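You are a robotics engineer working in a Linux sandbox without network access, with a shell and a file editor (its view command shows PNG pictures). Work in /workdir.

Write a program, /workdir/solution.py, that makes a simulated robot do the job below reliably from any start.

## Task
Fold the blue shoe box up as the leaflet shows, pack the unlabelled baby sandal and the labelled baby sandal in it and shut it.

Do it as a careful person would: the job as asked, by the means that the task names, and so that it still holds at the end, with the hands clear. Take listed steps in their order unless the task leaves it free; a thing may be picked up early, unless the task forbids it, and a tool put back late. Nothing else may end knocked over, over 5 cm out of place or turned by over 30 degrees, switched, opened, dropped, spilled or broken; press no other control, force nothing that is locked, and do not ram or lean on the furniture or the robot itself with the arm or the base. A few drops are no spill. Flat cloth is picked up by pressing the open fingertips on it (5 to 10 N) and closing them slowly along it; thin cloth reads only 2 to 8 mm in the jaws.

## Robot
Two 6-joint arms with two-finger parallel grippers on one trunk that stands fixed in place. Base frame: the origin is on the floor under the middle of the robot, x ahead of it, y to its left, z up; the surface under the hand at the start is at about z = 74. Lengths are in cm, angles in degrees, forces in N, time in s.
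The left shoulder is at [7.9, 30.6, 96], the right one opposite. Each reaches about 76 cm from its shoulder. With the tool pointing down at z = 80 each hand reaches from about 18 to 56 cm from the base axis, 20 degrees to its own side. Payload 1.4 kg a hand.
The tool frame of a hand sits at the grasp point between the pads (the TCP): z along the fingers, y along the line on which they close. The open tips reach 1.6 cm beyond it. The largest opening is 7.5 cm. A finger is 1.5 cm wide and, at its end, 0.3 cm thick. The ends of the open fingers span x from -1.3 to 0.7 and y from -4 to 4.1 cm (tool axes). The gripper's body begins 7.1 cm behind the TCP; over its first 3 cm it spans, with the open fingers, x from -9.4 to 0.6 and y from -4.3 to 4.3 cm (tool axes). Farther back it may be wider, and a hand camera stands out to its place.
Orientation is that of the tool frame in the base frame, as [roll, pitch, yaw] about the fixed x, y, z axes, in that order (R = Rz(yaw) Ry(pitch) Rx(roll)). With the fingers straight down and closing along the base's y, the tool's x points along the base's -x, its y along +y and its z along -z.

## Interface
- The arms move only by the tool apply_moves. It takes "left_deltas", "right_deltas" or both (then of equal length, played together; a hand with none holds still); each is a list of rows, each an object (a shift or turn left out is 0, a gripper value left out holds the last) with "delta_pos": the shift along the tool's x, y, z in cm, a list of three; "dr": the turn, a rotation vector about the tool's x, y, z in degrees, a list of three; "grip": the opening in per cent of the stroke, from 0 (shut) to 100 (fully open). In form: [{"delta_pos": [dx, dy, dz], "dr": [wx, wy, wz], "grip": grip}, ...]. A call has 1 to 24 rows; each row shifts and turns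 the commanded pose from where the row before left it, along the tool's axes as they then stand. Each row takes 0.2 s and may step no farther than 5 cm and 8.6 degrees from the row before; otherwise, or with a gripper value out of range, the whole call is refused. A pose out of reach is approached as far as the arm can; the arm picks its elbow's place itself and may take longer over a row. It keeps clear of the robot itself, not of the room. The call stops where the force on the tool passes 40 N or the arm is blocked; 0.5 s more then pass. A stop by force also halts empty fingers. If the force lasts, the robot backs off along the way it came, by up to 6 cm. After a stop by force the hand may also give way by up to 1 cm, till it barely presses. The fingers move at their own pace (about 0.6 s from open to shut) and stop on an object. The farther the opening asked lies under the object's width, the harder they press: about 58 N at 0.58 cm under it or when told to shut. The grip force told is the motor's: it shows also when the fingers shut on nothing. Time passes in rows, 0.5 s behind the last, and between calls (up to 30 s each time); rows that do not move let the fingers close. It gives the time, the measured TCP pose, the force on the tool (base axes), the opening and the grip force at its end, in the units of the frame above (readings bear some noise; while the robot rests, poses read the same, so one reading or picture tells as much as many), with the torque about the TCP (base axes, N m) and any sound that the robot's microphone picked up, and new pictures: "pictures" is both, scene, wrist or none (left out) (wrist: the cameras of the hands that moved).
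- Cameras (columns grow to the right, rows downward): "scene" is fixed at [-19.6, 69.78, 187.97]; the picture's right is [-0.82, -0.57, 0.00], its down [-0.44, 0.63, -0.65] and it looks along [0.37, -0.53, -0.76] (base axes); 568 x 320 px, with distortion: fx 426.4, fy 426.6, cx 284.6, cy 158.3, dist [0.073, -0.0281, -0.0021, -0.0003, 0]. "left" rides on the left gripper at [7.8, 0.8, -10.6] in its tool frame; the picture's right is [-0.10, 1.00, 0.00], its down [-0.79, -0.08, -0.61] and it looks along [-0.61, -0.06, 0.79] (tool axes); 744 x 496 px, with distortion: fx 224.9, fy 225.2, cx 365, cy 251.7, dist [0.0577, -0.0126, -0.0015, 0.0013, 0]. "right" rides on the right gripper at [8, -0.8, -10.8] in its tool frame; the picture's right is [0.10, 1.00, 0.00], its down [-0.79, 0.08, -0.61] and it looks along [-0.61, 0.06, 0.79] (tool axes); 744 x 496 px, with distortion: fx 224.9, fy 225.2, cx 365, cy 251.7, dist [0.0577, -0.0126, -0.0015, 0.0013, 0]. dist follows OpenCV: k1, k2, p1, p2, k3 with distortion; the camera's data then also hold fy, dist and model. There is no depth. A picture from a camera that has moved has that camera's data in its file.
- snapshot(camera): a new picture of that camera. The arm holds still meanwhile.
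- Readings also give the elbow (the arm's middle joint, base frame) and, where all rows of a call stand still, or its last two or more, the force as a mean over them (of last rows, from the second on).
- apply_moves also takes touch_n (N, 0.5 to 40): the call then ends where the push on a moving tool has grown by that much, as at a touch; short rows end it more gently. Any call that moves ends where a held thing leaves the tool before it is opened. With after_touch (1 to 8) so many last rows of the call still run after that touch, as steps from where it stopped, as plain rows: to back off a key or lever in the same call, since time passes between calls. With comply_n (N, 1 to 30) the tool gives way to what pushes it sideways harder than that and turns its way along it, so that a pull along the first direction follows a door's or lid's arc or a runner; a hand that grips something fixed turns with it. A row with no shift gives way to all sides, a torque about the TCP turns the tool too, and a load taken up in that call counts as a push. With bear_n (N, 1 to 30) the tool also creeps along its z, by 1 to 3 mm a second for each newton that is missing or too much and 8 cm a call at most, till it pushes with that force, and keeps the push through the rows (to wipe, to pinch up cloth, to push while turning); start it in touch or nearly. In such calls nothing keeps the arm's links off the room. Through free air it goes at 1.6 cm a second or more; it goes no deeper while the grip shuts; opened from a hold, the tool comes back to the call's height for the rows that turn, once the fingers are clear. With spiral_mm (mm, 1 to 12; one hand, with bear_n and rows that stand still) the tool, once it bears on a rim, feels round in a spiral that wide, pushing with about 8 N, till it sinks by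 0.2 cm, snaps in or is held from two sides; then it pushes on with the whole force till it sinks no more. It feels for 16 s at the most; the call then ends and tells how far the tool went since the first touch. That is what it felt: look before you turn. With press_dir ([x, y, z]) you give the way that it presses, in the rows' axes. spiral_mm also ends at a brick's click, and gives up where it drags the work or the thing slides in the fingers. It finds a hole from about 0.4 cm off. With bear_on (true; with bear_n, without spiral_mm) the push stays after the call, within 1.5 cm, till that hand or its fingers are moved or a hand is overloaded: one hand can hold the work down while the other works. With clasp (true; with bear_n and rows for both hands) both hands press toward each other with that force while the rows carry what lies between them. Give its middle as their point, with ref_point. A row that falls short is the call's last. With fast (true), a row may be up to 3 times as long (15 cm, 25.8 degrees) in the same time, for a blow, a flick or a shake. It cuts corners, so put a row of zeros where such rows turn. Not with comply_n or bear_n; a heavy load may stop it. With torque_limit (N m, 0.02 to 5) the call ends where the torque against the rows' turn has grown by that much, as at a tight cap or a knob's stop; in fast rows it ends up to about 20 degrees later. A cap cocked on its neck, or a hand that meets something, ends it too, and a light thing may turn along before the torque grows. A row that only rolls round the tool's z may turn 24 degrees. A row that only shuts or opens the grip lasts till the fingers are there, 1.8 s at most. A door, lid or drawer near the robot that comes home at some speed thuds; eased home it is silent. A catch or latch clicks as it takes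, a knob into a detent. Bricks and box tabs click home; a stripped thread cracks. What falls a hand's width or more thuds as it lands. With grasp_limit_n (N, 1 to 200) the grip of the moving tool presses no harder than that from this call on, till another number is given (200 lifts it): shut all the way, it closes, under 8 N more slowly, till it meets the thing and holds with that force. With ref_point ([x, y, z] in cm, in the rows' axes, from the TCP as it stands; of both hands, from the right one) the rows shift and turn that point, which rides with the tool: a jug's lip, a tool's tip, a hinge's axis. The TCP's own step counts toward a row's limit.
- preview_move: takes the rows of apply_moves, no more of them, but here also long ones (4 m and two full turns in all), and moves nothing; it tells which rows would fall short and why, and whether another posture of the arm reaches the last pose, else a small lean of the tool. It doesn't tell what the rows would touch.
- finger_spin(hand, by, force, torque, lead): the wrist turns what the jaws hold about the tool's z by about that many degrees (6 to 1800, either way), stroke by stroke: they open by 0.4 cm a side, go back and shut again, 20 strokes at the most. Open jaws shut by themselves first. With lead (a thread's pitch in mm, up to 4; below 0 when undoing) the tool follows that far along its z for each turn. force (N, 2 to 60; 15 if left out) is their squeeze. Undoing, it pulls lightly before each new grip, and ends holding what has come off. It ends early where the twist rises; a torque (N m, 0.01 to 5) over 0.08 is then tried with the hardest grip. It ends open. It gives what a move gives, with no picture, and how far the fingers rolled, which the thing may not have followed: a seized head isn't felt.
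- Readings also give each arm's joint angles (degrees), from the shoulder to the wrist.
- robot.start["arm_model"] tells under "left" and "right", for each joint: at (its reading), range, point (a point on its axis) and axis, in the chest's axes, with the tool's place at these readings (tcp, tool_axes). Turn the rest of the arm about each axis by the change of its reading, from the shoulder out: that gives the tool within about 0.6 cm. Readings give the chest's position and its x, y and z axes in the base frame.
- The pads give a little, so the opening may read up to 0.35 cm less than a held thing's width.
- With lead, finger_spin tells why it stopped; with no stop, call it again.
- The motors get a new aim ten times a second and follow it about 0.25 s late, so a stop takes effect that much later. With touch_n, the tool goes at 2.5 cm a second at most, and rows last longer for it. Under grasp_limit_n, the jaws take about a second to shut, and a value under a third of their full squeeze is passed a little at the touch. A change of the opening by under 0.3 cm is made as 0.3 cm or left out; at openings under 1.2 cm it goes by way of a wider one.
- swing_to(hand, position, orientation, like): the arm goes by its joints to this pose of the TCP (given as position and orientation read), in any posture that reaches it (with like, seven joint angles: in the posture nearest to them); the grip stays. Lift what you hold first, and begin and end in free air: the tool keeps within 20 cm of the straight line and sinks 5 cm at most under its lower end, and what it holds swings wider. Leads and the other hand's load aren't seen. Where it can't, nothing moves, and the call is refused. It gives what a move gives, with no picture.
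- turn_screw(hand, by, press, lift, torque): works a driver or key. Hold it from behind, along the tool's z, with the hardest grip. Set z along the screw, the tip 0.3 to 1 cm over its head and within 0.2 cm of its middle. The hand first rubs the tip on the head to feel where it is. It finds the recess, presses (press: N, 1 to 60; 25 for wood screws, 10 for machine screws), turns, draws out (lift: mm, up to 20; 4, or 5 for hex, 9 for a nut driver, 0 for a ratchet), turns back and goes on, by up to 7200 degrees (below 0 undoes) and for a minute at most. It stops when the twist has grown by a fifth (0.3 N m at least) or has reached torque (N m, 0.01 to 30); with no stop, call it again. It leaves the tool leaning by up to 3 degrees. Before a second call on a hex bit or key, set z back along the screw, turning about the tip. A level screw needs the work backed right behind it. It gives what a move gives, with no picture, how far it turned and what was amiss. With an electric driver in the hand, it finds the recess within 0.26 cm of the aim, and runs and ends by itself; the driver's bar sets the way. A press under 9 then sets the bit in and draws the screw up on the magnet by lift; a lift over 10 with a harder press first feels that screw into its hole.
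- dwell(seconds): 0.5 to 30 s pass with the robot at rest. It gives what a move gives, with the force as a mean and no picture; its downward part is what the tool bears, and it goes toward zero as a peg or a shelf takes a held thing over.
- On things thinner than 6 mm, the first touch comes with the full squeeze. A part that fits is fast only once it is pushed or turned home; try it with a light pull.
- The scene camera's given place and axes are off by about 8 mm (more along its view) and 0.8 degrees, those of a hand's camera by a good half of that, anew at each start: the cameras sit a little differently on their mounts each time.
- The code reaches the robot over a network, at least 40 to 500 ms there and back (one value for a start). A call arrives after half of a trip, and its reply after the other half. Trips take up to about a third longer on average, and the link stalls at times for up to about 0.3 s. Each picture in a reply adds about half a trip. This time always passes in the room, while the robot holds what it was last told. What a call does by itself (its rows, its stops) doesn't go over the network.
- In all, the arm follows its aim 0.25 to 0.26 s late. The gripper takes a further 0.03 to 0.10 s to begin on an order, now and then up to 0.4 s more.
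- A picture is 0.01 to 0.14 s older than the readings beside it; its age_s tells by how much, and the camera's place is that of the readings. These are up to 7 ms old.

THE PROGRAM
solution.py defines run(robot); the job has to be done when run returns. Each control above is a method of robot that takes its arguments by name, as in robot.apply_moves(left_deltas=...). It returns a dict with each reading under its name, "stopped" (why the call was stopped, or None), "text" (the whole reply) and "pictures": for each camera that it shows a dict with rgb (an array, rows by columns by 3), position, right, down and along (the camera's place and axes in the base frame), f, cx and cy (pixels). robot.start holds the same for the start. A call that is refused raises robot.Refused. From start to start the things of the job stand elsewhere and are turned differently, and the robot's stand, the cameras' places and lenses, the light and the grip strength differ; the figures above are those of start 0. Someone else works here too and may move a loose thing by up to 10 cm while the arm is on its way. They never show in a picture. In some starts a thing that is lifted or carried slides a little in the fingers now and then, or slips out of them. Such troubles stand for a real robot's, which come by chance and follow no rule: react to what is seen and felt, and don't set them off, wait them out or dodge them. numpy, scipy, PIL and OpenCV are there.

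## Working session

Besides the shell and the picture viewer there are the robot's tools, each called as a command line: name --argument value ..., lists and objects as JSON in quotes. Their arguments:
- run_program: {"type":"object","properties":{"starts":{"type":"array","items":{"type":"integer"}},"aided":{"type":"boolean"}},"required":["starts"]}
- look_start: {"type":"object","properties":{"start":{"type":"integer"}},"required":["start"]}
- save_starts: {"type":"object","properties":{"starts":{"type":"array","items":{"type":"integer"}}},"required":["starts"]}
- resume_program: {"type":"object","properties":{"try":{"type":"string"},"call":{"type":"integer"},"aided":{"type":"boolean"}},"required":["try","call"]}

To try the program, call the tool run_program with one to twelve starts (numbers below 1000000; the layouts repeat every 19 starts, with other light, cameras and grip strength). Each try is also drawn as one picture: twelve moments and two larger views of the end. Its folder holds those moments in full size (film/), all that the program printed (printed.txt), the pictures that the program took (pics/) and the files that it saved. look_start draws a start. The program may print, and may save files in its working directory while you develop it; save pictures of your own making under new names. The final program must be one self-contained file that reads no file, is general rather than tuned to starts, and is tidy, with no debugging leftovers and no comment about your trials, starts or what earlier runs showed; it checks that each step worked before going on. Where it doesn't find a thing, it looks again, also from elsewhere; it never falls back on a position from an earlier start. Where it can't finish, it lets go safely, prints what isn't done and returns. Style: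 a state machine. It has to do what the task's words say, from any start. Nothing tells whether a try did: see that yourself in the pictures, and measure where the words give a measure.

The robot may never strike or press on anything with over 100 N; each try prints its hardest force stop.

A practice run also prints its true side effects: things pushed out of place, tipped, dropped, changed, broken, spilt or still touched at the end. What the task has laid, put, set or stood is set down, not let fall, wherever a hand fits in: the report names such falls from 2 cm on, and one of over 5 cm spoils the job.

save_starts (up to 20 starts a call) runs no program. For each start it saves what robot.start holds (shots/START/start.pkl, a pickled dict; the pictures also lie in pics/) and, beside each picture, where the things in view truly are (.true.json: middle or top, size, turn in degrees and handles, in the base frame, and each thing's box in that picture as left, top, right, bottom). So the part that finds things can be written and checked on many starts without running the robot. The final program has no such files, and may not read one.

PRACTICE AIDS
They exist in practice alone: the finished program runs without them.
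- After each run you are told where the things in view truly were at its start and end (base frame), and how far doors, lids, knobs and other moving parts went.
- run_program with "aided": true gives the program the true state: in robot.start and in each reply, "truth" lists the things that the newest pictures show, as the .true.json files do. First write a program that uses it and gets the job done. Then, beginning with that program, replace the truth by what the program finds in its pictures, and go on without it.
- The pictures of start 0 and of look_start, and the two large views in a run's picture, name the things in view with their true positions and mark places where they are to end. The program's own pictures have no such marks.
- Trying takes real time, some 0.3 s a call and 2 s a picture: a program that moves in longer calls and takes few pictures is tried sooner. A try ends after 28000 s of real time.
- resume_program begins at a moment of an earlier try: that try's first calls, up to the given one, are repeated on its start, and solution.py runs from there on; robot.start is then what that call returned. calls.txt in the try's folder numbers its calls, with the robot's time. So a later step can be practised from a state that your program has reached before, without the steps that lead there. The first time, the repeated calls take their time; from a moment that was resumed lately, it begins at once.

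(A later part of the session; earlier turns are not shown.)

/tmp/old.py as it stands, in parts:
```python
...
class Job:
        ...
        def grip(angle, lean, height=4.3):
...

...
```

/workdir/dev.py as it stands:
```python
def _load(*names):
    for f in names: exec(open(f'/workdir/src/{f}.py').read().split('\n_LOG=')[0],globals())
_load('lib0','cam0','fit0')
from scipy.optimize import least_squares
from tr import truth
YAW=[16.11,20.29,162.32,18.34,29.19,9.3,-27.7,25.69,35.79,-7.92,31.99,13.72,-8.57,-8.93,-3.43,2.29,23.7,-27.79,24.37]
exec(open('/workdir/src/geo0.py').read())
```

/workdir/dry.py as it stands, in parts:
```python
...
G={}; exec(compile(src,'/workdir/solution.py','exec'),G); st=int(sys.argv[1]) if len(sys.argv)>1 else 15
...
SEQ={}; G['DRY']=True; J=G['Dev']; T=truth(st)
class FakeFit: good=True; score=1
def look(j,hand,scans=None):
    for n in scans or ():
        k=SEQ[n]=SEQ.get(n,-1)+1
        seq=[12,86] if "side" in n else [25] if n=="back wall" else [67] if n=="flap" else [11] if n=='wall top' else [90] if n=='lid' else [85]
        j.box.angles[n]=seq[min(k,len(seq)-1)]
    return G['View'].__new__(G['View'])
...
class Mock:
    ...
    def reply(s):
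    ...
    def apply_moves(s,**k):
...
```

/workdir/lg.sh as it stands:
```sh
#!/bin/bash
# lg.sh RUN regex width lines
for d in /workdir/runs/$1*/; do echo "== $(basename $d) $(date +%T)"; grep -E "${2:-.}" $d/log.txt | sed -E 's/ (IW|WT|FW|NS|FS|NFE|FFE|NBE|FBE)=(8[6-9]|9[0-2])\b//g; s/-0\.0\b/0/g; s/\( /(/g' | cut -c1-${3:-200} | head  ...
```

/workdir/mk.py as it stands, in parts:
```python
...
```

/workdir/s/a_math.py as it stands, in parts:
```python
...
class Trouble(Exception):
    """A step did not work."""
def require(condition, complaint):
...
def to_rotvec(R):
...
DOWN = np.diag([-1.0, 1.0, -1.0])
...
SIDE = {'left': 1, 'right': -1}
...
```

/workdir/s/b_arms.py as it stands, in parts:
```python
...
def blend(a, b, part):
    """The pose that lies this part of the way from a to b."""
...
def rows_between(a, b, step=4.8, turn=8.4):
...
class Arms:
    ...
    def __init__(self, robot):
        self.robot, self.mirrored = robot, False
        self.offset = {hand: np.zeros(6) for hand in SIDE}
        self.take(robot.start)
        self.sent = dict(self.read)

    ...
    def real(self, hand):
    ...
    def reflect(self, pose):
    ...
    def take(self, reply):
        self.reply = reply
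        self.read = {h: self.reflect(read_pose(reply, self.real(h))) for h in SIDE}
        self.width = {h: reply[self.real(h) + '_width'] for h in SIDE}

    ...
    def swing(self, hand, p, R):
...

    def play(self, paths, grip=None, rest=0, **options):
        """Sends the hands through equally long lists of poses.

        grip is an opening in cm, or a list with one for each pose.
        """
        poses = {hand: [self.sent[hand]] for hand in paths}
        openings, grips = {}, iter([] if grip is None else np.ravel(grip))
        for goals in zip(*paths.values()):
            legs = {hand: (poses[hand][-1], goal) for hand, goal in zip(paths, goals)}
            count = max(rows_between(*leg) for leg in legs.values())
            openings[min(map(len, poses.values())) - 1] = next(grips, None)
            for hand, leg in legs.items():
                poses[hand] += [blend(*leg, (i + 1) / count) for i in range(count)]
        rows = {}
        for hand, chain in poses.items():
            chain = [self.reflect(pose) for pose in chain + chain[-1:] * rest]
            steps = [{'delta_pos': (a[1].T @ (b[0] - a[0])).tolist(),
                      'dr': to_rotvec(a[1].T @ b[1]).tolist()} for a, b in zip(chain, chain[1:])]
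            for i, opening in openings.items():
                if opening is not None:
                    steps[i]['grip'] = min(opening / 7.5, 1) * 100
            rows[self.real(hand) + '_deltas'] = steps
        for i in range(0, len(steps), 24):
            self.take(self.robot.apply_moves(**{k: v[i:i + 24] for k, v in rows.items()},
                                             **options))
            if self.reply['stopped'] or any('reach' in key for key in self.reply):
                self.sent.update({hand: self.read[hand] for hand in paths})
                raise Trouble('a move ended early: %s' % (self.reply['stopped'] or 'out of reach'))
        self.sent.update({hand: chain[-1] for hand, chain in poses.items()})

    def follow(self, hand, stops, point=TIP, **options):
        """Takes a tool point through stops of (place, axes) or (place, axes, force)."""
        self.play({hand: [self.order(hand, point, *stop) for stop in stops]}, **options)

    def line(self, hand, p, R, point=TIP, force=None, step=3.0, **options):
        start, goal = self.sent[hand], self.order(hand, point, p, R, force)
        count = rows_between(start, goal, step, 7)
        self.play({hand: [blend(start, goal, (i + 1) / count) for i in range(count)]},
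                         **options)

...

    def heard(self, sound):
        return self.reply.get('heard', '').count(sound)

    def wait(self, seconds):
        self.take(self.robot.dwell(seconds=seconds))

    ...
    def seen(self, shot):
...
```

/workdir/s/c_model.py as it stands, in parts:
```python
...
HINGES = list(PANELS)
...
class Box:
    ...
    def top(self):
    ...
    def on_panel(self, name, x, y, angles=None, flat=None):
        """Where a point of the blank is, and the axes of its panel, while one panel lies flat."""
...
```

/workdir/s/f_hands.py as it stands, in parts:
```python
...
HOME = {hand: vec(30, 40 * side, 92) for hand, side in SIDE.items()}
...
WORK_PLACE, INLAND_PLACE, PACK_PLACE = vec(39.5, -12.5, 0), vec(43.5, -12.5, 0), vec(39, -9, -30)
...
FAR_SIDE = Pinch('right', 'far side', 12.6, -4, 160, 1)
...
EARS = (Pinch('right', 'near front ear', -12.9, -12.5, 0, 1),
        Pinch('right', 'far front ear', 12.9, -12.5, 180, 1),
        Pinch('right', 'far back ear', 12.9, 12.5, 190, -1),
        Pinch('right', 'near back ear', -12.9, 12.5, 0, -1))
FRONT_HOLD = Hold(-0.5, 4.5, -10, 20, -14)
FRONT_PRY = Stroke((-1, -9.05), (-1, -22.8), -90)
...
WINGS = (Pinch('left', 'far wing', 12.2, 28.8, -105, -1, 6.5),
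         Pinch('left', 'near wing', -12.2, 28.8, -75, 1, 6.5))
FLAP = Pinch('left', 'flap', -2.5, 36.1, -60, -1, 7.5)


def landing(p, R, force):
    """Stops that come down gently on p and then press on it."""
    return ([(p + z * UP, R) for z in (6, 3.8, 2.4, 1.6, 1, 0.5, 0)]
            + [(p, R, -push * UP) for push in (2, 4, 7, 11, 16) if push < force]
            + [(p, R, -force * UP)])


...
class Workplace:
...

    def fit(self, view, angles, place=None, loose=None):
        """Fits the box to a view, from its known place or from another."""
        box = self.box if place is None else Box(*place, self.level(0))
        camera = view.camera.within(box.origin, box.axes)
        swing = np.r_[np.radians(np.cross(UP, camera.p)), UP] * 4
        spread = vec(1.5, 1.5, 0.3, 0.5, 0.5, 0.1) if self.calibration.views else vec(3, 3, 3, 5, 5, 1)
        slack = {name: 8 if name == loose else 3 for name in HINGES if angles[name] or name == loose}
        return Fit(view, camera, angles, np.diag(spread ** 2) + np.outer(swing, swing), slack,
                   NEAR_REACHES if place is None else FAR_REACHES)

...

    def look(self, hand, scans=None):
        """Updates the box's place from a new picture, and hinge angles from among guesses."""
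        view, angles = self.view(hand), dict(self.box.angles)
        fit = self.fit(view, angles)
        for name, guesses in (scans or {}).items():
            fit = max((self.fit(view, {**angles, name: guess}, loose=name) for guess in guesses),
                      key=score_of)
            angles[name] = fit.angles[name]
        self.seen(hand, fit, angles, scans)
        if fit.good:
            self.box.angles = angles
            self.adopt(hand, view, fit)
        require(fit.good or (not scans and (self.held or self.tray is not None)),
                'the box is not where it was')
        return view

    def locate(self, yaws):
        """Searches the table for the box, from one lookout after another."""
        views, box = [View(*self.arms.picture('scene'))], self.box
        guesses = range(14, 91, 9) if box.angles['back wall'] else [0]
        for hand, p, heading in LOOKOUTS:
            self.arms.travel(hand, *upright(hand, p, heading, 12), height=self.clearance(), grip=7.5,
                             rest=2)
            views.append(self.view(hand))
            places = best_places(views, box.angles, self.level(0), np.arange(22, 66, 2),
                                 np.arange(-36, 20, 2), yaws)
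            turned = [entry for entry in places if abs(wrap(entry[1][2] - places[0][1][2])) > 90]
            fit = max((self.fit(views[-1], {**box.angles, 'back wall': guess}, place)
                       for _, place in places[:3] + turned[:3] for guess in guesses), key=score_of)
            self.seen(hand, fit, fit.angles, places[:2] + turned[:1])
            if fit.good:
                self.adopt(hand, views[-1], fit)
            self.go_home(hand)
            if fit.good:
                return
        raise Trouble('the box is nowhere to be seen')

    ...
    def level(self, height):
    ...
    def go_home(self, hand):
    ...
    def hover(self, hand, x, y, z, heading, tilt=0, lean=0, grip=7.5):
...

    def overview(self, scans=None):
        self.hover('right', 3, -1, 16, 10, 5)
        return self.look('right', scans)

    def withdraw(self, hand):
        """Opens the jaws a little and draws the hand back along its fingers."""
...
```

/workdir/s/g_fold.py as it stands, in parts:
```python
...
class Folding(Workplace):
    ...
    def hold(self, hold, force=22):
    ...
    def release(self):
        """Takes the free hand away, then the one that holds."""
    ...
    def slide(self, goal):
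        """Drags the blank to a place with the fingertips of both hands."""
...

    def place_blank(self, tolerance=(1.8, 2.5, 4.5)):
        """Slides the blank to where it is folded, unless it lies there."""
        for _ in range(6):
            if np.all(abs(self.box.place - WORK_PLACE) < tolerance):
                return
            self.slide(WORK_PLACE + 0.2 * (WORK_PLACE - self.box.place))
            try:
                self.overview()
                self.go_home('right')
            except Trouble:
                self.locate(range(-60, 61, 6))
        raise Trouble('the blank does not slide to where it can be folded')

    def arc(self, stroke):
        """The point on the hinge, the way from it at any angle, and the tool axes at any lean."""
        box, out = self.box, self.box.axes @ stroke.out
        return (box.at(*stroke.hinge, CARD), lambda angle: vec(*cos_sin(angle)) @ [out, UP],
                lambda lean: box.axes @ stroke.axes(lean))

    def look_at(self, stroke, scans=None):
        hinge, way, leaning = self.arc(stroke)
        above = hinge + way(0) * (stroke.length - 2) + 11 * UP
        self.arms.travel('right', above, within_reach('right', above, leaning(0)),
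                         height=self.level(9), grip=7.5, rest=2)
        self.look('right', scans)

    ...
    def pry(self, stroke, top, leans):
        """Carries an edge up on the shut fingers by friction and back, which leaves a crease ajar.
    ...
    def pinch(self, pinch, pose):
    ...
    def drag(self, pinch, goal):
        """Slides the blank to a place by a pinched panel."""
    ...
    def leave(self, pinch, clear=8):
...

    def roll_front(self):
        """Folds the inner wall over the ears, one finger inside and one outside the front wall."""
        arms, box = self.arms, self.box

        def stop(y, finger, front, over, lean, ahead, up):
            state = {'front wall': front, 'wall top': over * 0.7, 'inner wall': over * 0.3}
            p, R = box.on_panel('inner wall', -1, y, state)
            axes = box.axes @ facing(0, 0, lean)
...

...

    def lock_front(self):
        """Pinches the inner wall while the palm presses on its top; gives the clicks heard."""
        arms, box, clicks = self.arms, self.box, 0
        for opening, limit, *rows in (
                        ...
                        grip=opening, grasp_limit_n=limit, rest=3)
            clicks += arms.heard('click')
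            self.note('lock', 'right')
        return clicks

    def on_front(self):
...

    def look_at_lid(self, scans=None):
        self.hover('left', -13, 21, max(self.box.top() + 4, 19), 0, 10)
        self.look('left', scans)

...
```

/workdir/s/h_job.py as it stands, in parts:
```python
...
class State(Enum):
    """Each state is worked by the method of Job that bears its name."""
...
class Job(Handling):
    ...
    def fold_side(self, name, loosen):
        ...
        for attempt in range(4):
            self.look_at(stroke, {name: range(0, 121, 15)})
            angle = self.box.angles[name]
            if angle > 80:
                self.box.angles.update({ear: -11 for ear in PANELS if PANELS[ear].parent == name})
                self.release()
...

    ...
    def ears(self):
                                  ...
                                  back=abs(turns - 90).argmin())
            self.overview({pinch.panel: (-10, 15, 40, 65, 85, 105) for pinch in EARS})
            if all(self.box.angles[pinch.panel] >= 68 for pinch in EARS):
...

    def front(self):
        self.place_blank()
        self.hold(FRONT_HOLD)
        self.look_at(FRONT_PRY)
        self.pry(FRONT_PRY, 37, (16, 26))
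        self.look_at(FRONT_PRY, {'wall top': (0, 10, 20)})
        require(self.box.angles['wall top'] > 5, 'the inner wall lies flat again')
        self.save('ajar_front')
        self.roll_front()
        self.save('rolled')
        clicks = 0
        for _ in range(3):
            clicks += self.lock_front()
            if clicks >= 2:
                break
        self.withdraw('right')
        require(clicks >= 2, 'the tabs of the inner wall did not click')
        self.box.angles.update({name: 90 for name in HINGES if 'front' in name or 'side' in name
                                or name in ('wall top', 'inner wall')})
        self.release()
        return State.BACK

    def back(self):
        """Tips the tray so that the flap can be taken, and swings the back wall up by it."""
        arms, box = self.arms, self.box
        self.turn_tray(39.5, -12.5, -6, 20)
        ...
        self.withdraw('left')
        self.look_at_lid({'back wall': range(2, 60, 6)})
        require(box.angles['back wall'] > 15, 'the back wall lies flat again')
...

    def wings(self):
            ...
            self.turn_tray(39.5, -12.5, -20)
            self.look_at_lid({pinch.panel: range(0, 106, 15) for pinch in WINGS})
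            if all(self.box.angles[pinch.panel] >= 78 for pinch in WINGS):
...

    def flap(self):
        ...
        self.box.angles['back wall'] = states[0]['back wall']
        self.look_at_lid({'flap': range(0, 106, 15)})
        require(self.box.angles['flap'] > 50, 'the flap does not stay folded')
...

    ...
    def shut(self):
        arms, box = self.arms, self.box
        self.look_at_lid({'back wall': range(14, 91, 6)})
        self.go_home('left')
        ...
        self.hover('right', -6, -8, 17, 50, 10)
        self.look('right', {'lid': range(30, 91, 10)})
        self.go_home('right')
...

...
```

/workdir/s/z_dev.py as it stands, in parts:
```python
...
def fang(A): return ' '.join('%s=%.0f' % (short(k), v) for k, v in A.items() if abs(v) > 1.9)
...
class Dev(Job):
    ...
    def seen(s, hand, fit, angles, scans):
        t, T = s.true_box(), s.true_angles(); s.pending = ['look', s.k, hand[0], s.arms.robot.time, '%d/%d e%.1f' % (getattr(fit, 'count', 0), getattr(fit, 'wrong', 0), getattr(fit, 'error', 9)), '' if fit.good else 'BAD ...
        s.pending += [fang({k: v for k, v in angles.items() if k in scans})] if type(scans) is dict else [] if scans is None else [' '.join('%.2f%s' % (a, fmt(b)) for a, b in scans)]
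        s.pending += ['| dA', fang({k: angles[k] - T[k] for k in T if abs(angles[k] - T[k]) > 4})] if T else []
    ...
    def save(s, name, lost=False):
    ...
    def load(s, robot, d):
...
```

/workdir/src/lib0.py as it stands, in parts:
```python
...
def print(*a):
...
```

```bash
cd /workdir && python3 - <<'EOF'
import re
def sub(p,a,b,n=1):
    s=open(p).read(); assert s.count(a)>=1,(p,a); open(p,'w').write(s.replace(a,b) if n==0 else s.replace(a,b,n))
def between(p,a,b,new):
    s=open(p).read(); i=s.index(a); j=s.index(b,i); open(p,'w').write(s[:i]+new+s[j:])
between('s/b_arms.py',"    def play(","    def follow(",'''    def rows(self, chain, grip):
        """The rows that lead through a chain of poses; grip is an opening in cm."""
        chain = [self.reflect(pose) for pose in chain]
        jaws = {} if grip is None else {'grip': min(grip / 7.5, 1) * 100}
        return [{'delta_pos': (a[1].T @ (b[0] - a[0])).tolist(),
                 'dr': to_rotvec(a[1].T @ b[1]).tolist(), **jaws} for a, b in zip(chain, chain[1:])]

    def play(self, paths, grip=None, rest=0, **options):
        """Sends the hands through equally long lists of poses, and rests for some rows.

        A stop because something left the jaws is passed over: the steps check their own grip.
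        """
        chains = {hand: [self.sent[hand]] for hand in paths}
        for goals in zip(*paths.values()):
            legs = {hand: (chains[hand][-1], goal) for hand, goal in zip(paths, goals)}
            count = max(rows_between(*leg) for leg in legs.values())
            for hand, leg in legs.items():
                chains[hand] += [blend(*leg, (i + 1) / count) for i in range(count)]
        for first in range(0, len(chains[hand]) + rest - 1, 24):
            parts = {hand: (chain + chain[-1:] * rest)[first:first + 25]
                     for hand, chain in chains.items()}
            rows = {self.real(hand) + '_deltas': self.rows(parts[hand], grip) for hand in paths}
            self.take(self.robot.apply_moves(**rows, **options))
            stop = self.reply['stopped'] or ' '.join(key for key in self.reply if 'reach' in key)
            self.sent.update({hand: self.read[hand] if stop else parts[hand][-1] for hand in paths})
            if stop:
                require('held thing' in stop, 'a move ended early: ' + stop)
                first += np.argmin([np.linalg.norm(p - self.sent[hand][0]) for p, _ in parts[hand]])
                self.play({hand: chain[first:] or chain[-1:] for hand, chain in chains.items()},
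                          grip, rest, **options)
                return

''')
sub('s/b_arms.py','''        self.play({hand: [blend(start, goal, (i + 1) / count) for i in range(count)]},
                         **options)''','''        self.play({hand: [blend(start, goal, (i + 1) / count) for i in range(count)]}, **options)''')
between('s/b_arms.py',"    def heard(","    def wait(","")
sub('s/b_arms.py',"self.robot, self.mirrored = robot, False","self.robot, self.mirrored, self.clicks = robot, False, 0")
sub('s/b_arms.py',"        self.reply = reply\n","        self.reply = reply\n        self.clicks += reply.get('heard', '').count('click')\n")
sub('s/f_hands.py',"def fit(self, view, angles, place=None, loose=None):","def fit(self, view, angles, place=None, loose=()):")
sub('s/f_hands.py',"{name: 8 if name == loose else 3 for name in HINGES if angles[name] or name == loose}","{name: 8 if name in loose else 3 for name in HINGES if angles[name] or name in loose}")
between('s/f_hands.py',"    def look(self","        self.seen(hand, fit, angles, scans)",'''    def look(self, hand, *scans):
        """Updates the box's place from a new picture; each scan lists guesses at hinge angles."""
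        view, angles = self.view(hand), dict(self.box.angles)
        fit = self.fit(view, angles)
        for guesses in scans:
            fit = max((self.fit(view, {**angles, **guess}, loose=guess) for guess in guesses),
                      key=score_of)
            angles.update({name: fit.angles[name] for name in guesses[0]})
''')
sub('s/f_hands.py',"def overview(self, scans=None):","def overview(self, *scans):")
sub('s/f_hands.py',"return self.look('right', scans)","self.look('right', *scans)")
sub('s/f_hands.py','''def landing(''','''FRONT_STATES = [dict(zip(('front wall', 'wall top', 'inner wall'), angles)) for angles in (
    (0, 0, 0), (0, 14, 0), (25, 15, 0), (50, 20, 5), (50, 28, 30), (50, 28, 57), (55, 50, 55),
    (90, 90, 90))]


def scan(name, angles):
    return [{name: angle} for angle in angles]


def landing(''')
sub('s/f_hands.py',"-1, 7.5)\n\n\nFRONT_STATES","-1, 7.5)\nFRONT_STATES")
g='s/g_fold.py'
sub(g,"def look_at(self, stroke, scans=None):","def look_at(self, stroke, *scans):"); sub(g,"self.look('right', scans)","self.look('right', *scans)")
sub(g,"def look_at_lid(self, scans=None):","def look_at_lid(self, *scans):"); sub(g,"self.look('left', scans)","self.look('left', *scans)")
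sub(g,"    def roll_front(self):",'''    def look_at_front(self):
        """Sees how the front is folded; gives the height of the inner wall's edge."""
        self.hover('right', -1, -20, 13, 0, 8)
        self.look('right', FRONT_STATES)
        return self.box.on_panel('inner wall', 0, -22.8)[0][2] - self.level(0)

    def roll_front(self):''')
sub(g,"""            state = {'front wall': front, 'wall top': over * 0.7""","""            over = max(over, box.angles['wall top'] + box.angles['inner wall'])
            state = {'front wall': front, 'wall top': over * 0.7""")
sub(g,'''presses on its top; gives the clicks heard."""
        arms, box, clicks = self.arms, self.box, 0''','''presses on its top."""
        arms, box = self.arms, self.box''')
sub(g,"            clicks += arms.heard('click')\n",""); sub(g,"        return clicks\n","")
h='s/h_job.py'
between(h,"    def front(self):","    def back(self):",'''    def front(self):
        arms, box = self.arms, self.box
        self.place_blank()
        self.look_at_front()
        self.hold(FRONT_HOLD)
        if self.look_at_front() < 0.9:
            self.pry(FRONT_PRY, 37, (16, 26))
            require(self.look_at_front() > 0.7, 'the inner wall lies flat again')
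            self.save('ajar_front')
        if box.angles['front wall'] < 80:
            arms.clicks = 0
            self.roll_front()
            self.save('rolled')
            for _ in range(3):
                if arms.clicks < 2:
                    self.lock_front()
            self.withdraw('right')
            self.look_at_front()
        require(box.angles['front wall'] >= 80, 'the front wall does not stay up')
        box.angles.update({name: 90 for name in HINGES if 'front' in name or 'side' in name
                           or name in ('wall top', 'inner wall')})
        self.release()
        return State.BACK

''')
sub(h,"{name: range(0, 121, 15)}","scan(name, range(0, 121, 15))")
sub(h,"self.overview({pinch.panel: (-10, 15, 40, 65, 85, 105) for pinch in EARS})","self.overview(*(scan(pinch.panel, (-10, 15, 40, 65, 85, 105)) for pinch in EARS))")
sub(h,"{'back wall': range(2, 60, 6)}","scan('back wall', range(2, 60, 6))")
sub(h,"self.look_at_lid({pinch.panel: range(0, 106, 15) for pinch in WINGS})","self.look_at_lid(*(scan(pinch.panel, range(0, 106, 15)) for pinch in WINGS))")
sub(h,"{'flap': range(0, 106, 15)}","scan('flap', range(0, 106, 15))")
sub(h,"{'back wall': range(14, 91, 6)}","scan('back wall', range(14, 91, 6))")
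sub(h,"{'lid': range(30, 91, 10)}","scan('lid', range(30, 91, 10))")
sub(h,"{ear: -11 for ear","{ear: -8 for ear")
z='s/z_dev.py'
sub(z,"""[fang({k: v for k, v in angles.items() if k in scans})] if type(scans) is dict else""","""[fang({k: v for k, v in angles.items() if any(k in g[0] for g in scans)})] if type(scans) is tuple else""")
sub('dry.py',"def look(j,hand,scans=None):\n    for n in scans or ():","""def look(j,hand,*scans):
    if scans and len(scans[0][0])==3:
        k=SEQ['F']=SEQ.get('F',-1)+1; j.box.angles.update(G['FRONT_STATES'][[0,0,1,-1][min(k,3)]]); scans=()
    for n in [n for g in scans for n in g[0]]:""")
EOF
grep -n "heard" dry.py | cut -c1-200; python3 mk.py 'j.limit=2; GO' 068 front10 && python3 dry.py 15 2>&1 | cut -c1-190 | grep -v "card"
```

```text
92:        if 'lock_front' in where(): r['heard']='click'
runs/068_start15/front10.ck ['193 526.3 s apply_moves']
   set down unlabelled baby sandal [41.  -5.6 76.1]
   set down labelled baby sandal [ 37.5 -11.6  76.1]
The sandals are packed and the box is shut.
dry ok 145 calls 348 s
```

resume_program --try "068_start15" --call 193 --aided true

```text
start 15: the program ran to its end; ended at 824 s after 133 calls; force stops 0; side effects: none; picture: runs/069_start15/film.png
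truly, at the start (base frame, cm): blue shoe box middle [36.0, -11.9, 74.1], turned 2.0 degrees; unlabelled baby sandal middle [31.0, 37.4, 76.6], turned -78.0 degrees; blue shoe box inside top [36.0, -11.7, 74.2], turned 2.0 degrees; labelled baby sandal middle [30.4, -47.1, 76.6], turned 114.0 degrees; folded child t-shirt middle [35.1, 60.8, 79.1], turned -90.0 degrees; blue shoe box lid flap middle [34.5, 23.9, 74.1], turned to 0.0 degrees (shut 90.0, open 0.0); folded child t-shirt middle [35.3, 61.5, 77.1], turned -89.0 degrees; folded child t-shirt middle [34.1, 60.9, 75.0], turned -91.0 degrees; tape dispenser middle [-7.0, -73.0, 99.6], turned -160.0 degrees; blue shoe box lid middle [35.0, 12.5, 74.1], turned to -0.0 degrees (shut 90.0, open 0.0); blue shoe box left lid wing middle [24.1, 12.4, 74.1], turned to -0.0 degrees (shut 90.0, open 0.0); blue shoe box inner wall middle [36.8, -31.4, 74.1], turned to -0.0 degrees (shut 90.0, open 0.0); blue shoe box left front ear middle [24.5, -24.1, 74.1], turned to -0.0 degrees (shut 90.0, open 0.0); blue shoe box wall top middle [36.6, -27.9, 74.1], turned to -0.0 degrees (shut 90.0, open 0.0); blue shoe box right lid wing middle [45.8, 13.3, 74.1], turned to 0.0 degrees (shut 90.0, open 0.0); blue shoe box front wall middle [36.5, -24.3, 74.1], turned to -0.0 degrees (shut 90.0, open 0.0)
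truly, at the end (base frame, cm): blue shoe box middle [38.1, -12.7, 74.1], turned 5.0 degrees; unlabelled baby sandal middle [31.0, 37.4, 76.6], turned -78.0 degrees; blue shoe box inside top [38.1, -12.6, 74.2], turned 5.0 degrees; labelled baby sandal middle [40.3, -51.4, 76.6], turned 89.0 degrees; blue shoe box lid flap middle [35.1, 23.0, 74.1], turned to 0.2 degrees (shut 90.0, open 0.0); blue shoe box inner wall middle [39.3, -26.6, 78.6], turned to 83.5 degrees (shut 90.0, open 0.0); blue shoe box wall top middle [39.4, -28.4, 75.8], turned to 31.6 degrees (shut 90.0, open 0.0); blue shoe box left front ear middle [32.8, -22.1, 77.7], turned to 86.3 degrees (shut 90.0, open 0.0); folded child t-shirt middle [35.1, 60.8, 79.1], turned -90.0 degrees; blue shoe box front wall middle [39.1, -25.0, 74.9], turned to 12.9 degrees (shut 90.0, open 0.0); blue shoe box lid middle [36.1, 11.5, 74.2], turned to -1.3 degrees (shut 90.0, open 0.0); blue shoe box right front ear middle [45.5, -21.3, 78.1], turned to 81.4 degrees (shut 90.0, open 0.0); blue shoe box right lid wing middle [46.9, 12.9, 74.2], turned to 1.1 degrees (shut 90.0, open 0.0); blue shoe box left lid wing middle [25.2, 11.1, 74.2], turned to 0.9 degrees (shut 90.0, open 0.0); blue shoe box left side middle [29.2, -13.5, 77.4], turned to 83.9 degrees (shut 90.0, open 0.0); blue shoe box right side middle [47.5, -11.9, 77.4], turned to 75.7 degrees (shut 90.0, open 0.0)
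truly, parts that move: blue shoe box lid flap turns from 90 (shut) to 0 (open) degrees: 0 at the start, 0 to 0.4 on the way, 0.2 at the end; blue shoe box lid turns from 90 (shut) to 0 (open) degrees: -0 at the start, -1.6 to 6.6 on the way, -1.3 at the end; blue shoe box left lid wing turns from 90 (shut) to 0 (open) degrees: -0 at the start, -0 to 5.5 on the way, 0.9 at the end; blue shoe box inner wall turns from 90 (shut) to 0 (open) degrees: -0 at the start, -3.5 to 139.1 on the way, 83.5 at the end; blue shoe box left front ear turns from 90 (shut) to 0 (open) degrees: -0 at the start, -9.6 to 145.9 on the way, 86.3 at the end; blue shoe box wall top turns from 90 (shut) to 0 (open) degrees: -0 at the start, -0 to 57.1 on the way, 31.6 at the end; blue shoe box right lid wing turns from 90 (shut) to 0 (open) degrees: 0 at the start, 0 to 3 on the way, 1.1 at the end; blue shoe box front wall turns from 90 (shut) to 0 (open) degrees: -0 at the start, -2 to 90.9 on the way, 12.9 at the end
folding and locking the front wall: the front wall does not stay up
folding and locking the front wall: the blank does not slide to where it can be folded
```

```bash
cd /workdir && ./lg.sh 069 . 180 150
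```

```text
== 069_start15 08:02:58
CHECKPOINT front11 526.3 
look 1 r 528.0 289/2 e0.7  FW=4 WT=-5 | dA WT=-6 NBE=5 box (38.3 -12.4 -2.0) err (0.0 0.7 1.0)
look 2 l 533.4 224/36 e0.6   | dA WT=-6 NBE=5 box (38.5 -12.7 -1.7) err (0.2 0.4 1.3)
## held 537.6 l (-1.0 4.9 -0.1) lag (-6.3 7.9 -7.5) w 0.0 (38.3 -13.1 -3.0 0.0) FFE=81 NS=84 FS=85
look 3 r 539.0 198/22 e0.7  FW=3 WT=-4 | dA WT=-5 NBE=5 box (38.4 -12.5 -2.1) err (0.1 0.6 0.9)
## pushed 0.18 548.7 r (-1.1 -22.7 0) lag (-0.8 2.9 -0.5) w 0.0 (38.3 -13.1 -3.0 0.0) FFE=81 NS=84 FS=85
## pried 550.9 r (-1.2 -22.3 2.4) lag (-0.2 2.6 0.1) w 0.0 (38.3 -13.1 -3.0 0.0) IW=8 WT=8 FW=3 FFE=81 NS=84 FS=85
## pried 553.5 r (-1.2 -18.8 7.4) lag (-0.1 1.2 0.1) w 0.0 (38.3 -13.1 -3.0 0.0) IW=15 WT=39 FW=11 FFE=81 NS=84 FS=85
look 4 r 571.6 198/11 e0.8  FW=3 WT=3 IW=8 | dA IW=9 WT=-11 NBE=5 box (38.4 -12.3 -2.1) err (0.1 0.8 0.9)
CHECKPOINT ajar_front12 571.6 
## lifted 578.4 r (-1.2 -16.6 9.0) lag (0.1 0.5 0.4) w 0.0 (38.3 -13.1 -3.0 0.0) IW=8 WT=33 FW=32 FFE=81 NS=84 FS=85
## roll 48 35 579.6 r (-1.2 -14.0 10.1) lag (0.1 0.5 0.1) w 1.98 (38.3 -13.1 -3.0 0.0) IW=11 WT=41 FW=42 FFE=81 NS=84 FS=85
## roll 82 35 583.2 r (-1.1 -7.3 11.3) lag (0.1 0.2 0.1) w 7.48 (38.3 -13.1 -3.0 0.0) IW=7 WT=34 FW=83 NS=84 FS=82
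## roll 87 68 586.7 r (-1.1 -4.3 9.3) lag (0 -0.3 -0.6) w 7.48 (38.3 -13.1 -3.0 0.0) IW=13 NFE=96 WT=52 FFE=97 NS=84 FS=83
## roll 87 104 590.3 r (-1.1 -3.9 6.3) lag (-0.1 -0.4 -0.8) w 6.78 (38.3 -13.1 -3.0 0.0) IW=50 NFE=96 WT=50 FFE=96 NS=84 FS=84
## roll 88 140 593.8 r (-1.0 -5.2 3.9) lag (0.1 0.1 -0.8) w 4.02 (38.3 -13.1 -3.0 0.0) WT=44 NS=85 FS=85
!! STOP 595.6 stopped in row 2 (right hand): the held thing left the tool; the commanded pose is now the measured one [] roll_front:1278<front:1653
!! KEY 595.6 stopped in row 2 (right hand) the held thing left the tool; the commanded pose is now the measured one roll_front:1278
CHECKPOINT rolled13 597.0 
## lock 599.2 r (-5.0 -7.8 3.6) lag (-0.4 -0.2 -0.1) w 2.98 (34.7 -12.8 -5.0 0.0) IW=106 WT=44
!! STOP 601.4 stopped in row 4 (right hand): the held thing left the tool; the commanded pose is now the measured one [] lock_front:1291<front:1657
!! KEY 601.4 stopped in row 4 (right hand) the held thing left the tool; the commanded pose is now the measured one lock_front:1291
## lock 604.2 r (-4.5 -7.9 2.9) lag (1.8 -0.1 -4.5) w 1.36 (34.7 -12.0 -5.0 2.0) IW=123 WT=49
## lock 605.9 r (-4.5 -8.1 2.9) lag (1.8 0.1 -4.5) w 0.76 (34.9 -11.9 -6.0 2.0) IW=124 WT=56
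## lock 607.5 r (-4.4 -8.1 2.8) lag (3.6 0.2 -6.6) w 0.76 (34.9 -11.9 -6.0 2.0) IW=123 WT=56
## lock 609.4 r (-2.6 -8.1 1.9) lag (1.8 0.2 -5.7) w 1.94 (35.3 -11.9 -5.0 13.0) IW=123 WT=53 BW=5
## lock 611.7 r (-4.6 -7.9 3.1) lag (-0.7 -0.2 -0.1) w 2.96 (33.7 -12.7 2.0 5.0) IW=114 WT=44
## lock 614.3 r (-4.9 -8.0 3.2) lag (-0.5 0 0.3) w 2.98 (34.2 -12.9 -3.0 0.0) IW=110 WT=42
## lock 618.0 r (-3.0 -7.9 2.1) lag (0.2 0 -3.8) w 1.56 (35.1 -12.0 -7.0 12.0) IW=123 WT=52 BW=5
## lock 619.9 r (-2.8 -8.1 2.1) lag (0.1 0.1 -3.7) w 0.8 (35.2 -12.0 -7.0 13.0) IW=123 WT=56 BW=5
## lock 621.5 r (-2.7 -8.1 1.9) lag (1.9 0.2 -5.7) w 0.8 (35.2 -12.0 -6.0 12.0) IW=122 WT=57 BW=4
## lock 623.2 r (-2.6 -8.6 1.9) lag (1.8 0.7 -5.7) w 1.96 (35.2 -12.0 -6.0 13.0) IW=122 WT=57 BW=5
## lock 625.0 r (-4.6 -8.0 3.0) lag (-0.8 0 0.0) w 2.96 (33.3 -13.0 -2.0 11.0) IW=114 WT=45 BW=4
## lock 627.6 r (-5.0 -7.9 3.4) lag (-0.4 -0.1 0.1) w 2.98 (33.9 -12.7 -6.0 1.0) IW=110 WT=43
## lock 630.5 r (-3.7 -8.0 2.6) lag (1.0 0 -4.2) w 1.48 (33.9 -12.1 -6.0 10.0) IW=123 WT=50 BW=4
## lock 632.3 r (-3.7 -8.2 2.5) lag (0.9 0.3 -4.2) w 0.8 (34.0 -12.0 -6.0 10.0) IW=123 WT=56 BW=4
## lock 633.9 r (-3.6 -8.3 2.4) lag (2.8 0.4 -6.2) w 0.78 (34.0 -12.0 -6.0 9.0) IW=123 WT=57 BW=4
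## lock 635.7 r (-2.7 -8.2 2.0) lag (1.9 0.2 -5.8) w 1.96 (34.4 -11.9 -3.0 10.0) IW=122 WT=54 BW=4
## lock 637.5 r (-4.5 -7.7 3.1) lag (-0.8 -0.3 -0.1) w 2.96 (33.1 -12.6 3.0 3.0) IW=112 WT=44
look 5 r 641.4 149/17 e0.5  FW=51 WT=23 IW=81 | dA IW=7 WT=-8 FFE=-5 FBE=5 NBE=6 box (34.4 -12.2 6.6) err (0.1 0.5 0.6)
## TROUBLE FRONT: the front wall does not stay up 641.4 (34.3 -12.7 6.0 0.0) IW=74 WT=32 FW=51 FFE=85 NS=84
   at require:23 < front:1660 < work:1785
CHECKPOINT front14 653.0 lost
look 6 r 656.2 258/3 e0.7  1.30(34.0 -12.0 6.0) 1.24(36.0 -12.0 12.0) | dA IW=7 WT=-6 NS=5 box (34.5 -12.1 6.6) err (0.2 0.5 0.6)
look 7 r 681.5 4/262 e1.9 BAD  | dA IW=7 WT=-8 FW=29 FS=12 FBE=4 NBE=6 (34.6 -8.6 3.0 0.0)
look 8 r 684.6 272/38 e0.7  1.37(36.0 -8.0 6.0) 1.26(36.0 -8.0 12.0) | dA IW=13 WT=-7 FW=14 FS=5 NBE=5 box (34.7 -8.0 4.0) err (0.1 0.6 1.0)
look 9 r 709.6 100/118 e1.0 BAD  | dA WT=-8 FW=37 FS=12 FBE=4 NBE=6 (39.0 -14.0 6.0 0.0)
look 10 r 712.5 300/47 e0.6  1.48(40.0 -12.0 12.0) 1.43(40.0 -12.0 6.0) | dA WT=-6 FW=32 box (39.2 -13.4 7.1) err (0.2 0.6 1.1)
look 11 r 736.3 104/125 e1.0 BAD  | dA WT=-8 FW=38 NS=4 FS=12 FBE=4 NBE=6 (38.1 -13.1 5.0 0.0)
look 12 r 739.1 319/39 e0.8  1.40(40.0 -12.0 12.0) 1.39(38.0 -10.0 6.0) | dA WT=-5 FW=30 NBE=4 box (38.0 -12.3 5.9) err (-0.1 0.8 0.9)
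look 13 r 763.1 108/117 e1.0 BAD  | dA WT=-8 FW=38 NS=4 FS=12 FBE=4 NBE=6 (38.2 -13.1 5.0 0.0)
look 14 r 766.0 304/41 e0.7  1.39(38.0 -10.0 6.0) 1.39(40.0 -12.0 12.0) | dA WT=-8 FW=32 NBE=4 box (38.1 -12.4 5.9) err (-0.1 0.7 0.9)
look 15 r 790.0 107/118 e1.0 BAD  | dA WT=-8 FW=39 NS=4 FS=12 FBE=4 NBE=6 (38.1 -12.8 5.0 0.0)
look 16 r 792.9 306/39 e0.7  1.40(38.0 -10.0 6.0) 1.38(40.0 -12.0 12.0) | dA WT=-7 FW=31 NBE=4 box (38.1 -12.1 5.5) err (0.0 0.7 0.5)
look 17 r 816.9 105/123 e1.0 BAD  | dA WT=-8 FW=39 NS=4 FS=12 FBE=4 NBE=6 (38.1 -12.7 5.0 0.0)
look 18 r 819.7 313/39 e0.7  1.40(38.0 -10.0 6.0) 1.38(40.0 -12.0 12.0) | dA WT=-8 FW=31 NS=5 box (38.0 -12.0 5.5) err (-0.1 0.7 0.5)
## TROUBLE FRONT: the blank does not slide to where it can be folded 823.2 (38.1 -12.7 5.0 0.0) IW=84 WT=32 FW=13 FFE=81 NS=84 FS=76
   at place_blank:1113 < front:1644 < work:1785
HALT 823.2 IW=84 WT=32 FW=13 FFE=81 NS=84 FS=76
```

```bash
cd /workdir && python3 - <<'EOF'
import pickle,numpy as np
np.set_printoptions(precision=1,suppress=True)
for r,ks in (('069',(3,4,5,6,7)),('068',(18,19,20,21,22))):
  for k in ks:
    import glob
    d=pickle.load(open(glob.glob(f'runs/{r}*/view{k:03d}.pkl')[0],'rb')); p,R,w=d['pose']['left']; print(r,k,d['time'],p+R[:,2]*1.6,R[:,2].round(2)*100,d['true'])
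EOF
ls runs/069*/film | head -20
```

```text
069 3 539.0 [37.6 -7.7 74. ] [ 26. -29. -92.] [ 38.3 -13.1  -3.    0. ]
069 4 571.6 [37.6 -7.7 74. ] [ 26. -29. -92.] [ 38.3 -13.1  -3.    0. ]
069 5 641.4 [38.7 -8.8 76. ] [ 29. -34. -90.] [ 34.3 -12.7   6.    0. ]
069 6 656.2 [32.6 37.  85.9] [ 21. -31. -93.] [ 34.3 -12.6   6.    0. ]
069 7 681.5 [33.  36.9 85.9] [ 22. -32. -92.] [34.6 -8.6  3.   0. ]
068 18 538.7 [37.6 -7.7 74. ] [ 26. -29. -92.] [ 38.3 -13.1  -3.    0. ]
068 19 566.6 [37.6 -7.7 74. ] [ 26. -29. -92.] [ 38.3 -13.1  -3.    0. ]
068 20 607.1 [32.6 37.5 86.4] [ 19. -29. -94.] [ 38.3 -13.9  -3.    0. ]
068 21 615.8 [ 40.7 -11.7  93.5] [ 43. -55. -72.] [ 38.3 -13.9  -3.    0. ]
068 22 623.7 [38.2 -9.3 74.7] [ 27. -30. -92.] [ 38.3 -13.9  -3.    0. ]
00_188s.png
01_226s.png
02_276s.png
03_309s.png
04_368s.png
05_434s.png
06_511s.png
07_599s.png
08_653s.png
09_710s.png
10_791s.png
11_824s.png
```

```bash
cd /workdir && cat > ed.py <<'EOF'
def sub(p,a,b,n=1):
    s=open(p).read(); assert s.count(a)>=1,(p,a); open(p,'w').write(s.replace(a,b) if n==0 else s.replace(a,b,n))
def between(p,a,b,new):
    s=open(p).read(); i=s.index(a); j=s.index(b,i); open(p,'w').write(s[:i]+new+s[j:])
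A,B,C,D,E,F,G,H,Z=['s/%s.py'%n for n in 'a_math b_arms c_model d_fit e_sandal f_hands g_fold h_job z_dev'.split()]
EOF
python3 - <<'EOF'
from ed import *
between(B,"            stop = self.reply['stopped'] or","    def follow(",'''            self.sent.update({hand: part[-1] for hand, part in parts.items()})
            if self.reply['stopped']:
                self.recover(paths)
                first += np.argmin([np.linalg.norm(p - self.sent[hand][0]) for p, _ in parts[hand]])
                self.play({hand: chain[first:] or chain[-1:] for hand, chain in chains.items()},
                          grip, rest, **options)
                return
            if any('reach' in key for key in self.reply):
                self.sent.update({hand: self.read[hand] for hand in paths})
                raise Trouble('a move fell short')

    def recover(self, moved):
        """A stop relaxes both arms; the one that held still takes up its push again.

        Only a stop because something left the jaws is passed over: the steps check their grip.
        """
        why, before, self.sent = self.reply['stopped'], self.sent, dict(self.read)
        require('held thing' in why, 'a move ended early: ' + why)
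        for hand in set(SIDE) - set(moved):
            self.play({hand: [blend(self.read[hand], before[hand], part) for part in (0.4, 0.7, 1)]})

''')
sub(B,'''and rests for some rows.

        A stop because something left the jaws is passed over: the steps check their own grip.
        """''','''and rests for some rows."""''')
between(G,"    def place_blank(","    def arc(",'''    def place_blank(self, tolerance=(1.8, 2.5, 4.5)):
        """Brings the blank to where it is folded, unless it lies there."""
        for _ in range(6):
            if np.all(abs(self.box.place - WORK_PLACE) < tolerance):
                return
            if self.box.angles['far side'] > 60:
                self.take(FAR_SIDE, {})
                self.drag(FAR_SIDE, WORK_PLACE)
                self.leave(FAR_SIDE)
            else:
                self.slide(WORK_PLACE + 0.2 * (WORK_PLACE - self.box.place))
            try:
                self.overview()
                self.go_home('right')
            except Trouble:
                self.locate(range(-60, 61, 6))
        raise Trouble('the blank does not slide to where it can be folded')

''')
sub(H,'''                self.go_home(hand)
        self.held = self.tray''','''                self.go_home(hand)
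                self.arms.swing(hand, HOME[hand], DOWN)
        self.held = self.tray''')
EOF
python3 mk.py 'j.limit=2; GO' 069 ajar_front12 && python3 dry.py 15 2>&1 | cut -c1-190 | grep -v "card"
```

```text
runs/069_start15/ajar_front12.ck ['210 571.6 s apply_moves']
   set down unlabelled baby sandal [41.  -5.6 76.1]
   set down labelled baby sandal [ 37.5 -11.6  76.1]
The sandals are packed and the box is shut.
dry ok 145 calls 346 s
```

```bash
cd /workdir && python3 mk.py 'j.limit=2; GO' 068 front10
```

```text
runs/068_start15/front10.ck ['193 526.3 s apply_moves']
```

resume_program --try "068_start15" --call 193 --aided true

```text
start 15: the program ran to its end; ended at 729 s after 109 calls; force stops 0; side effects: bx box is still touched; picture: runs/070_start15/film.png
truly, at the start (base frame, cm): blue shoe box middle [36.0, -11.9, 74.1], turned 2.0 degrees; unlabelled baby sandal middle [31.0, 37.4, 76.6], turned -78.0 degrees; blue shoe box inside top [36.0, -11.7, 74.2], turned 2.0 degrees; labelled baby sandal middle [30.4, -47.1, 76.6], turned 114.0 degrees; folded child t-shirt middle [35.1, 60.8, 79.1], turned -90.0 degrees; blue shoe box lid flap middle [34.5, 23.9, 74.1], turned to 0.0 degrees (shut 90.0, open 0.0); folded child t-shirt middle [35.3, 61.5, 77.1], turned -89.0 degrees; folded child t-shirt middle [34.1, 60.9, 75.0], turned -91.0 degrees; tape dispenser middle [-7.0, -73.0, 99.6], turned -160.0 degrees; blue shoe box lid middle [35.0, 12.5, 74.1], turned to -0.0 degrees (shut 90.0, open 0.0); blue shoe box left lid wing middle [24.1, 12.4, 74.1], turned to -0.0 degrees (shut 90.0, open 0.0); blue shoe box inner wall middle [36.8, -31.4, 74.1], turned to -0.0 degrees (shut 90.0, open 0.0); blue shoe box left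 front ear middle [24.5, -24.1, 74.1], turned to -0.0 degrees (shut 90.0, open 0.0); blue shoe box wall top middle [36.6, -27.9, 74.1], turned to -0.0 degrees (shut 90.0, open 0.0); blue shoe box right lid wing middle [45.8, 13.3, 74.1], turned to 0.0 degrees (shut 90.0, open 0.0); blue shoe box front wall middle [36.5, -24.3, 74.1], turned to -0.0 degrees (shut 90.0, open 0.0)
truly, at the end (base frame, cm): blue shoe box middle [37.2, -12.3, 74.1], turned -1.0 degrees; unlabelled baby sandal middle [31.0, 37.4, 76.6], turned -78.0 degrees; blue shoe box inside top [37.2, -12.2, 74.2], turned -1.0 degrees; labelled baby sandal middle [40.3, -51.4, 76.6], turned 89.0 degrees; blue shoe box left back ear middle [31.5, -2.6, 77.5], turned to 72.9 degrees (shut 90.0, open 0.0); blue shoe box right back ear middle [43.0, -3.5, 77.5], turned to 87.5 degrees (shut 90.0, open 0.0); blue shoe box back wall middle [37.3, 0.1, 74.2], turned to 1.1 degrees (shut 90.0, open 0.0); blue shoe box left side middle [28.5, -12.2, 77.5], turned to 89.4 degrees (shut 90.0, open 0.0); blue shoe box right side middle [45.8, -12.4, 77.5], turned to 89.4 degrees (shut 90.0, open 0.0); blue shoe box inner wall middle [37.1, -20.8, 77.5], turned to 88.5 degrees (shut 90.0, open 0.0); blue shoe box wall top middle [37.1, -21.1, 80.8], turned to 90.8 degrees (shut 90.0, open 0.0); blue shoe box front wall middle [37.1, -21.4, 77.5], turned to 89.6 degrees (shut 90.0, open 0.0); blue shoe box left front ear middle [31.4, -21.1, 77.5], turned to 89.6 degrees (shut 90.0, open 0.0); blue shoe box lid middle [37.5, 12.0, 74.2], turned to -1.4 degrees (shut 90.0, open 0.0); blue shoe box left lid wing middle [26.6, 12.6, 74.2], turned to 1.0 degrees (shut 90.0, open 0.0); blue shoe box right lid wing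 middle [48.3, 12.3, 74.2], turned to 0.8 degrees (shut 90.0, open 0.0)
truly, parts that move: blue shoe box lid flap turns from 90 (shut) to 0 (open) degrees: 0 at the start, 0 to 0.2 on the way, 0.2 at the end; blue shoe box lid turns from 90 (shut) to 0 (open) degrees: -0 at the start, -1.5 to -0 on the way, -1.4 at the end; blue shoe box left lid wing turns from 90 (shut) to 0 (open) degrees: -0 at the start, -0 to 1.2 on the way, 1 at the end; blue shoe box inner wall turns from 90 (shut) to 0 (open) degrees: -0 at the start, -3.8 to 122.9 on the way, 88.5 at the end; blue shoe box left front ear turns from 90 (shut) to 0 (open) degrees: -0 at the start, -0 to 97.3 on the way, 89.6 at the end; blue shoe box wall top turns from 90 (shut) to 0 (open) degrees: -0 at the start, -0 to 91.5 on the way, 90.8 at the end; blue shoe box right lid wing turns from 90 (shut) to 0 (open) degrees: 0 at the start, 0 to 0.9 on the way, 0.8 at the end; blue shoe box front wall turns from 90 (shut) to 0 (open) degrees: -0 at the start, -0 to 91 on the way, 89.6 at the end
folding and locking the front wall: the front wall does not stay up
folding and locking the front wall: the front wall does not stay up
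```

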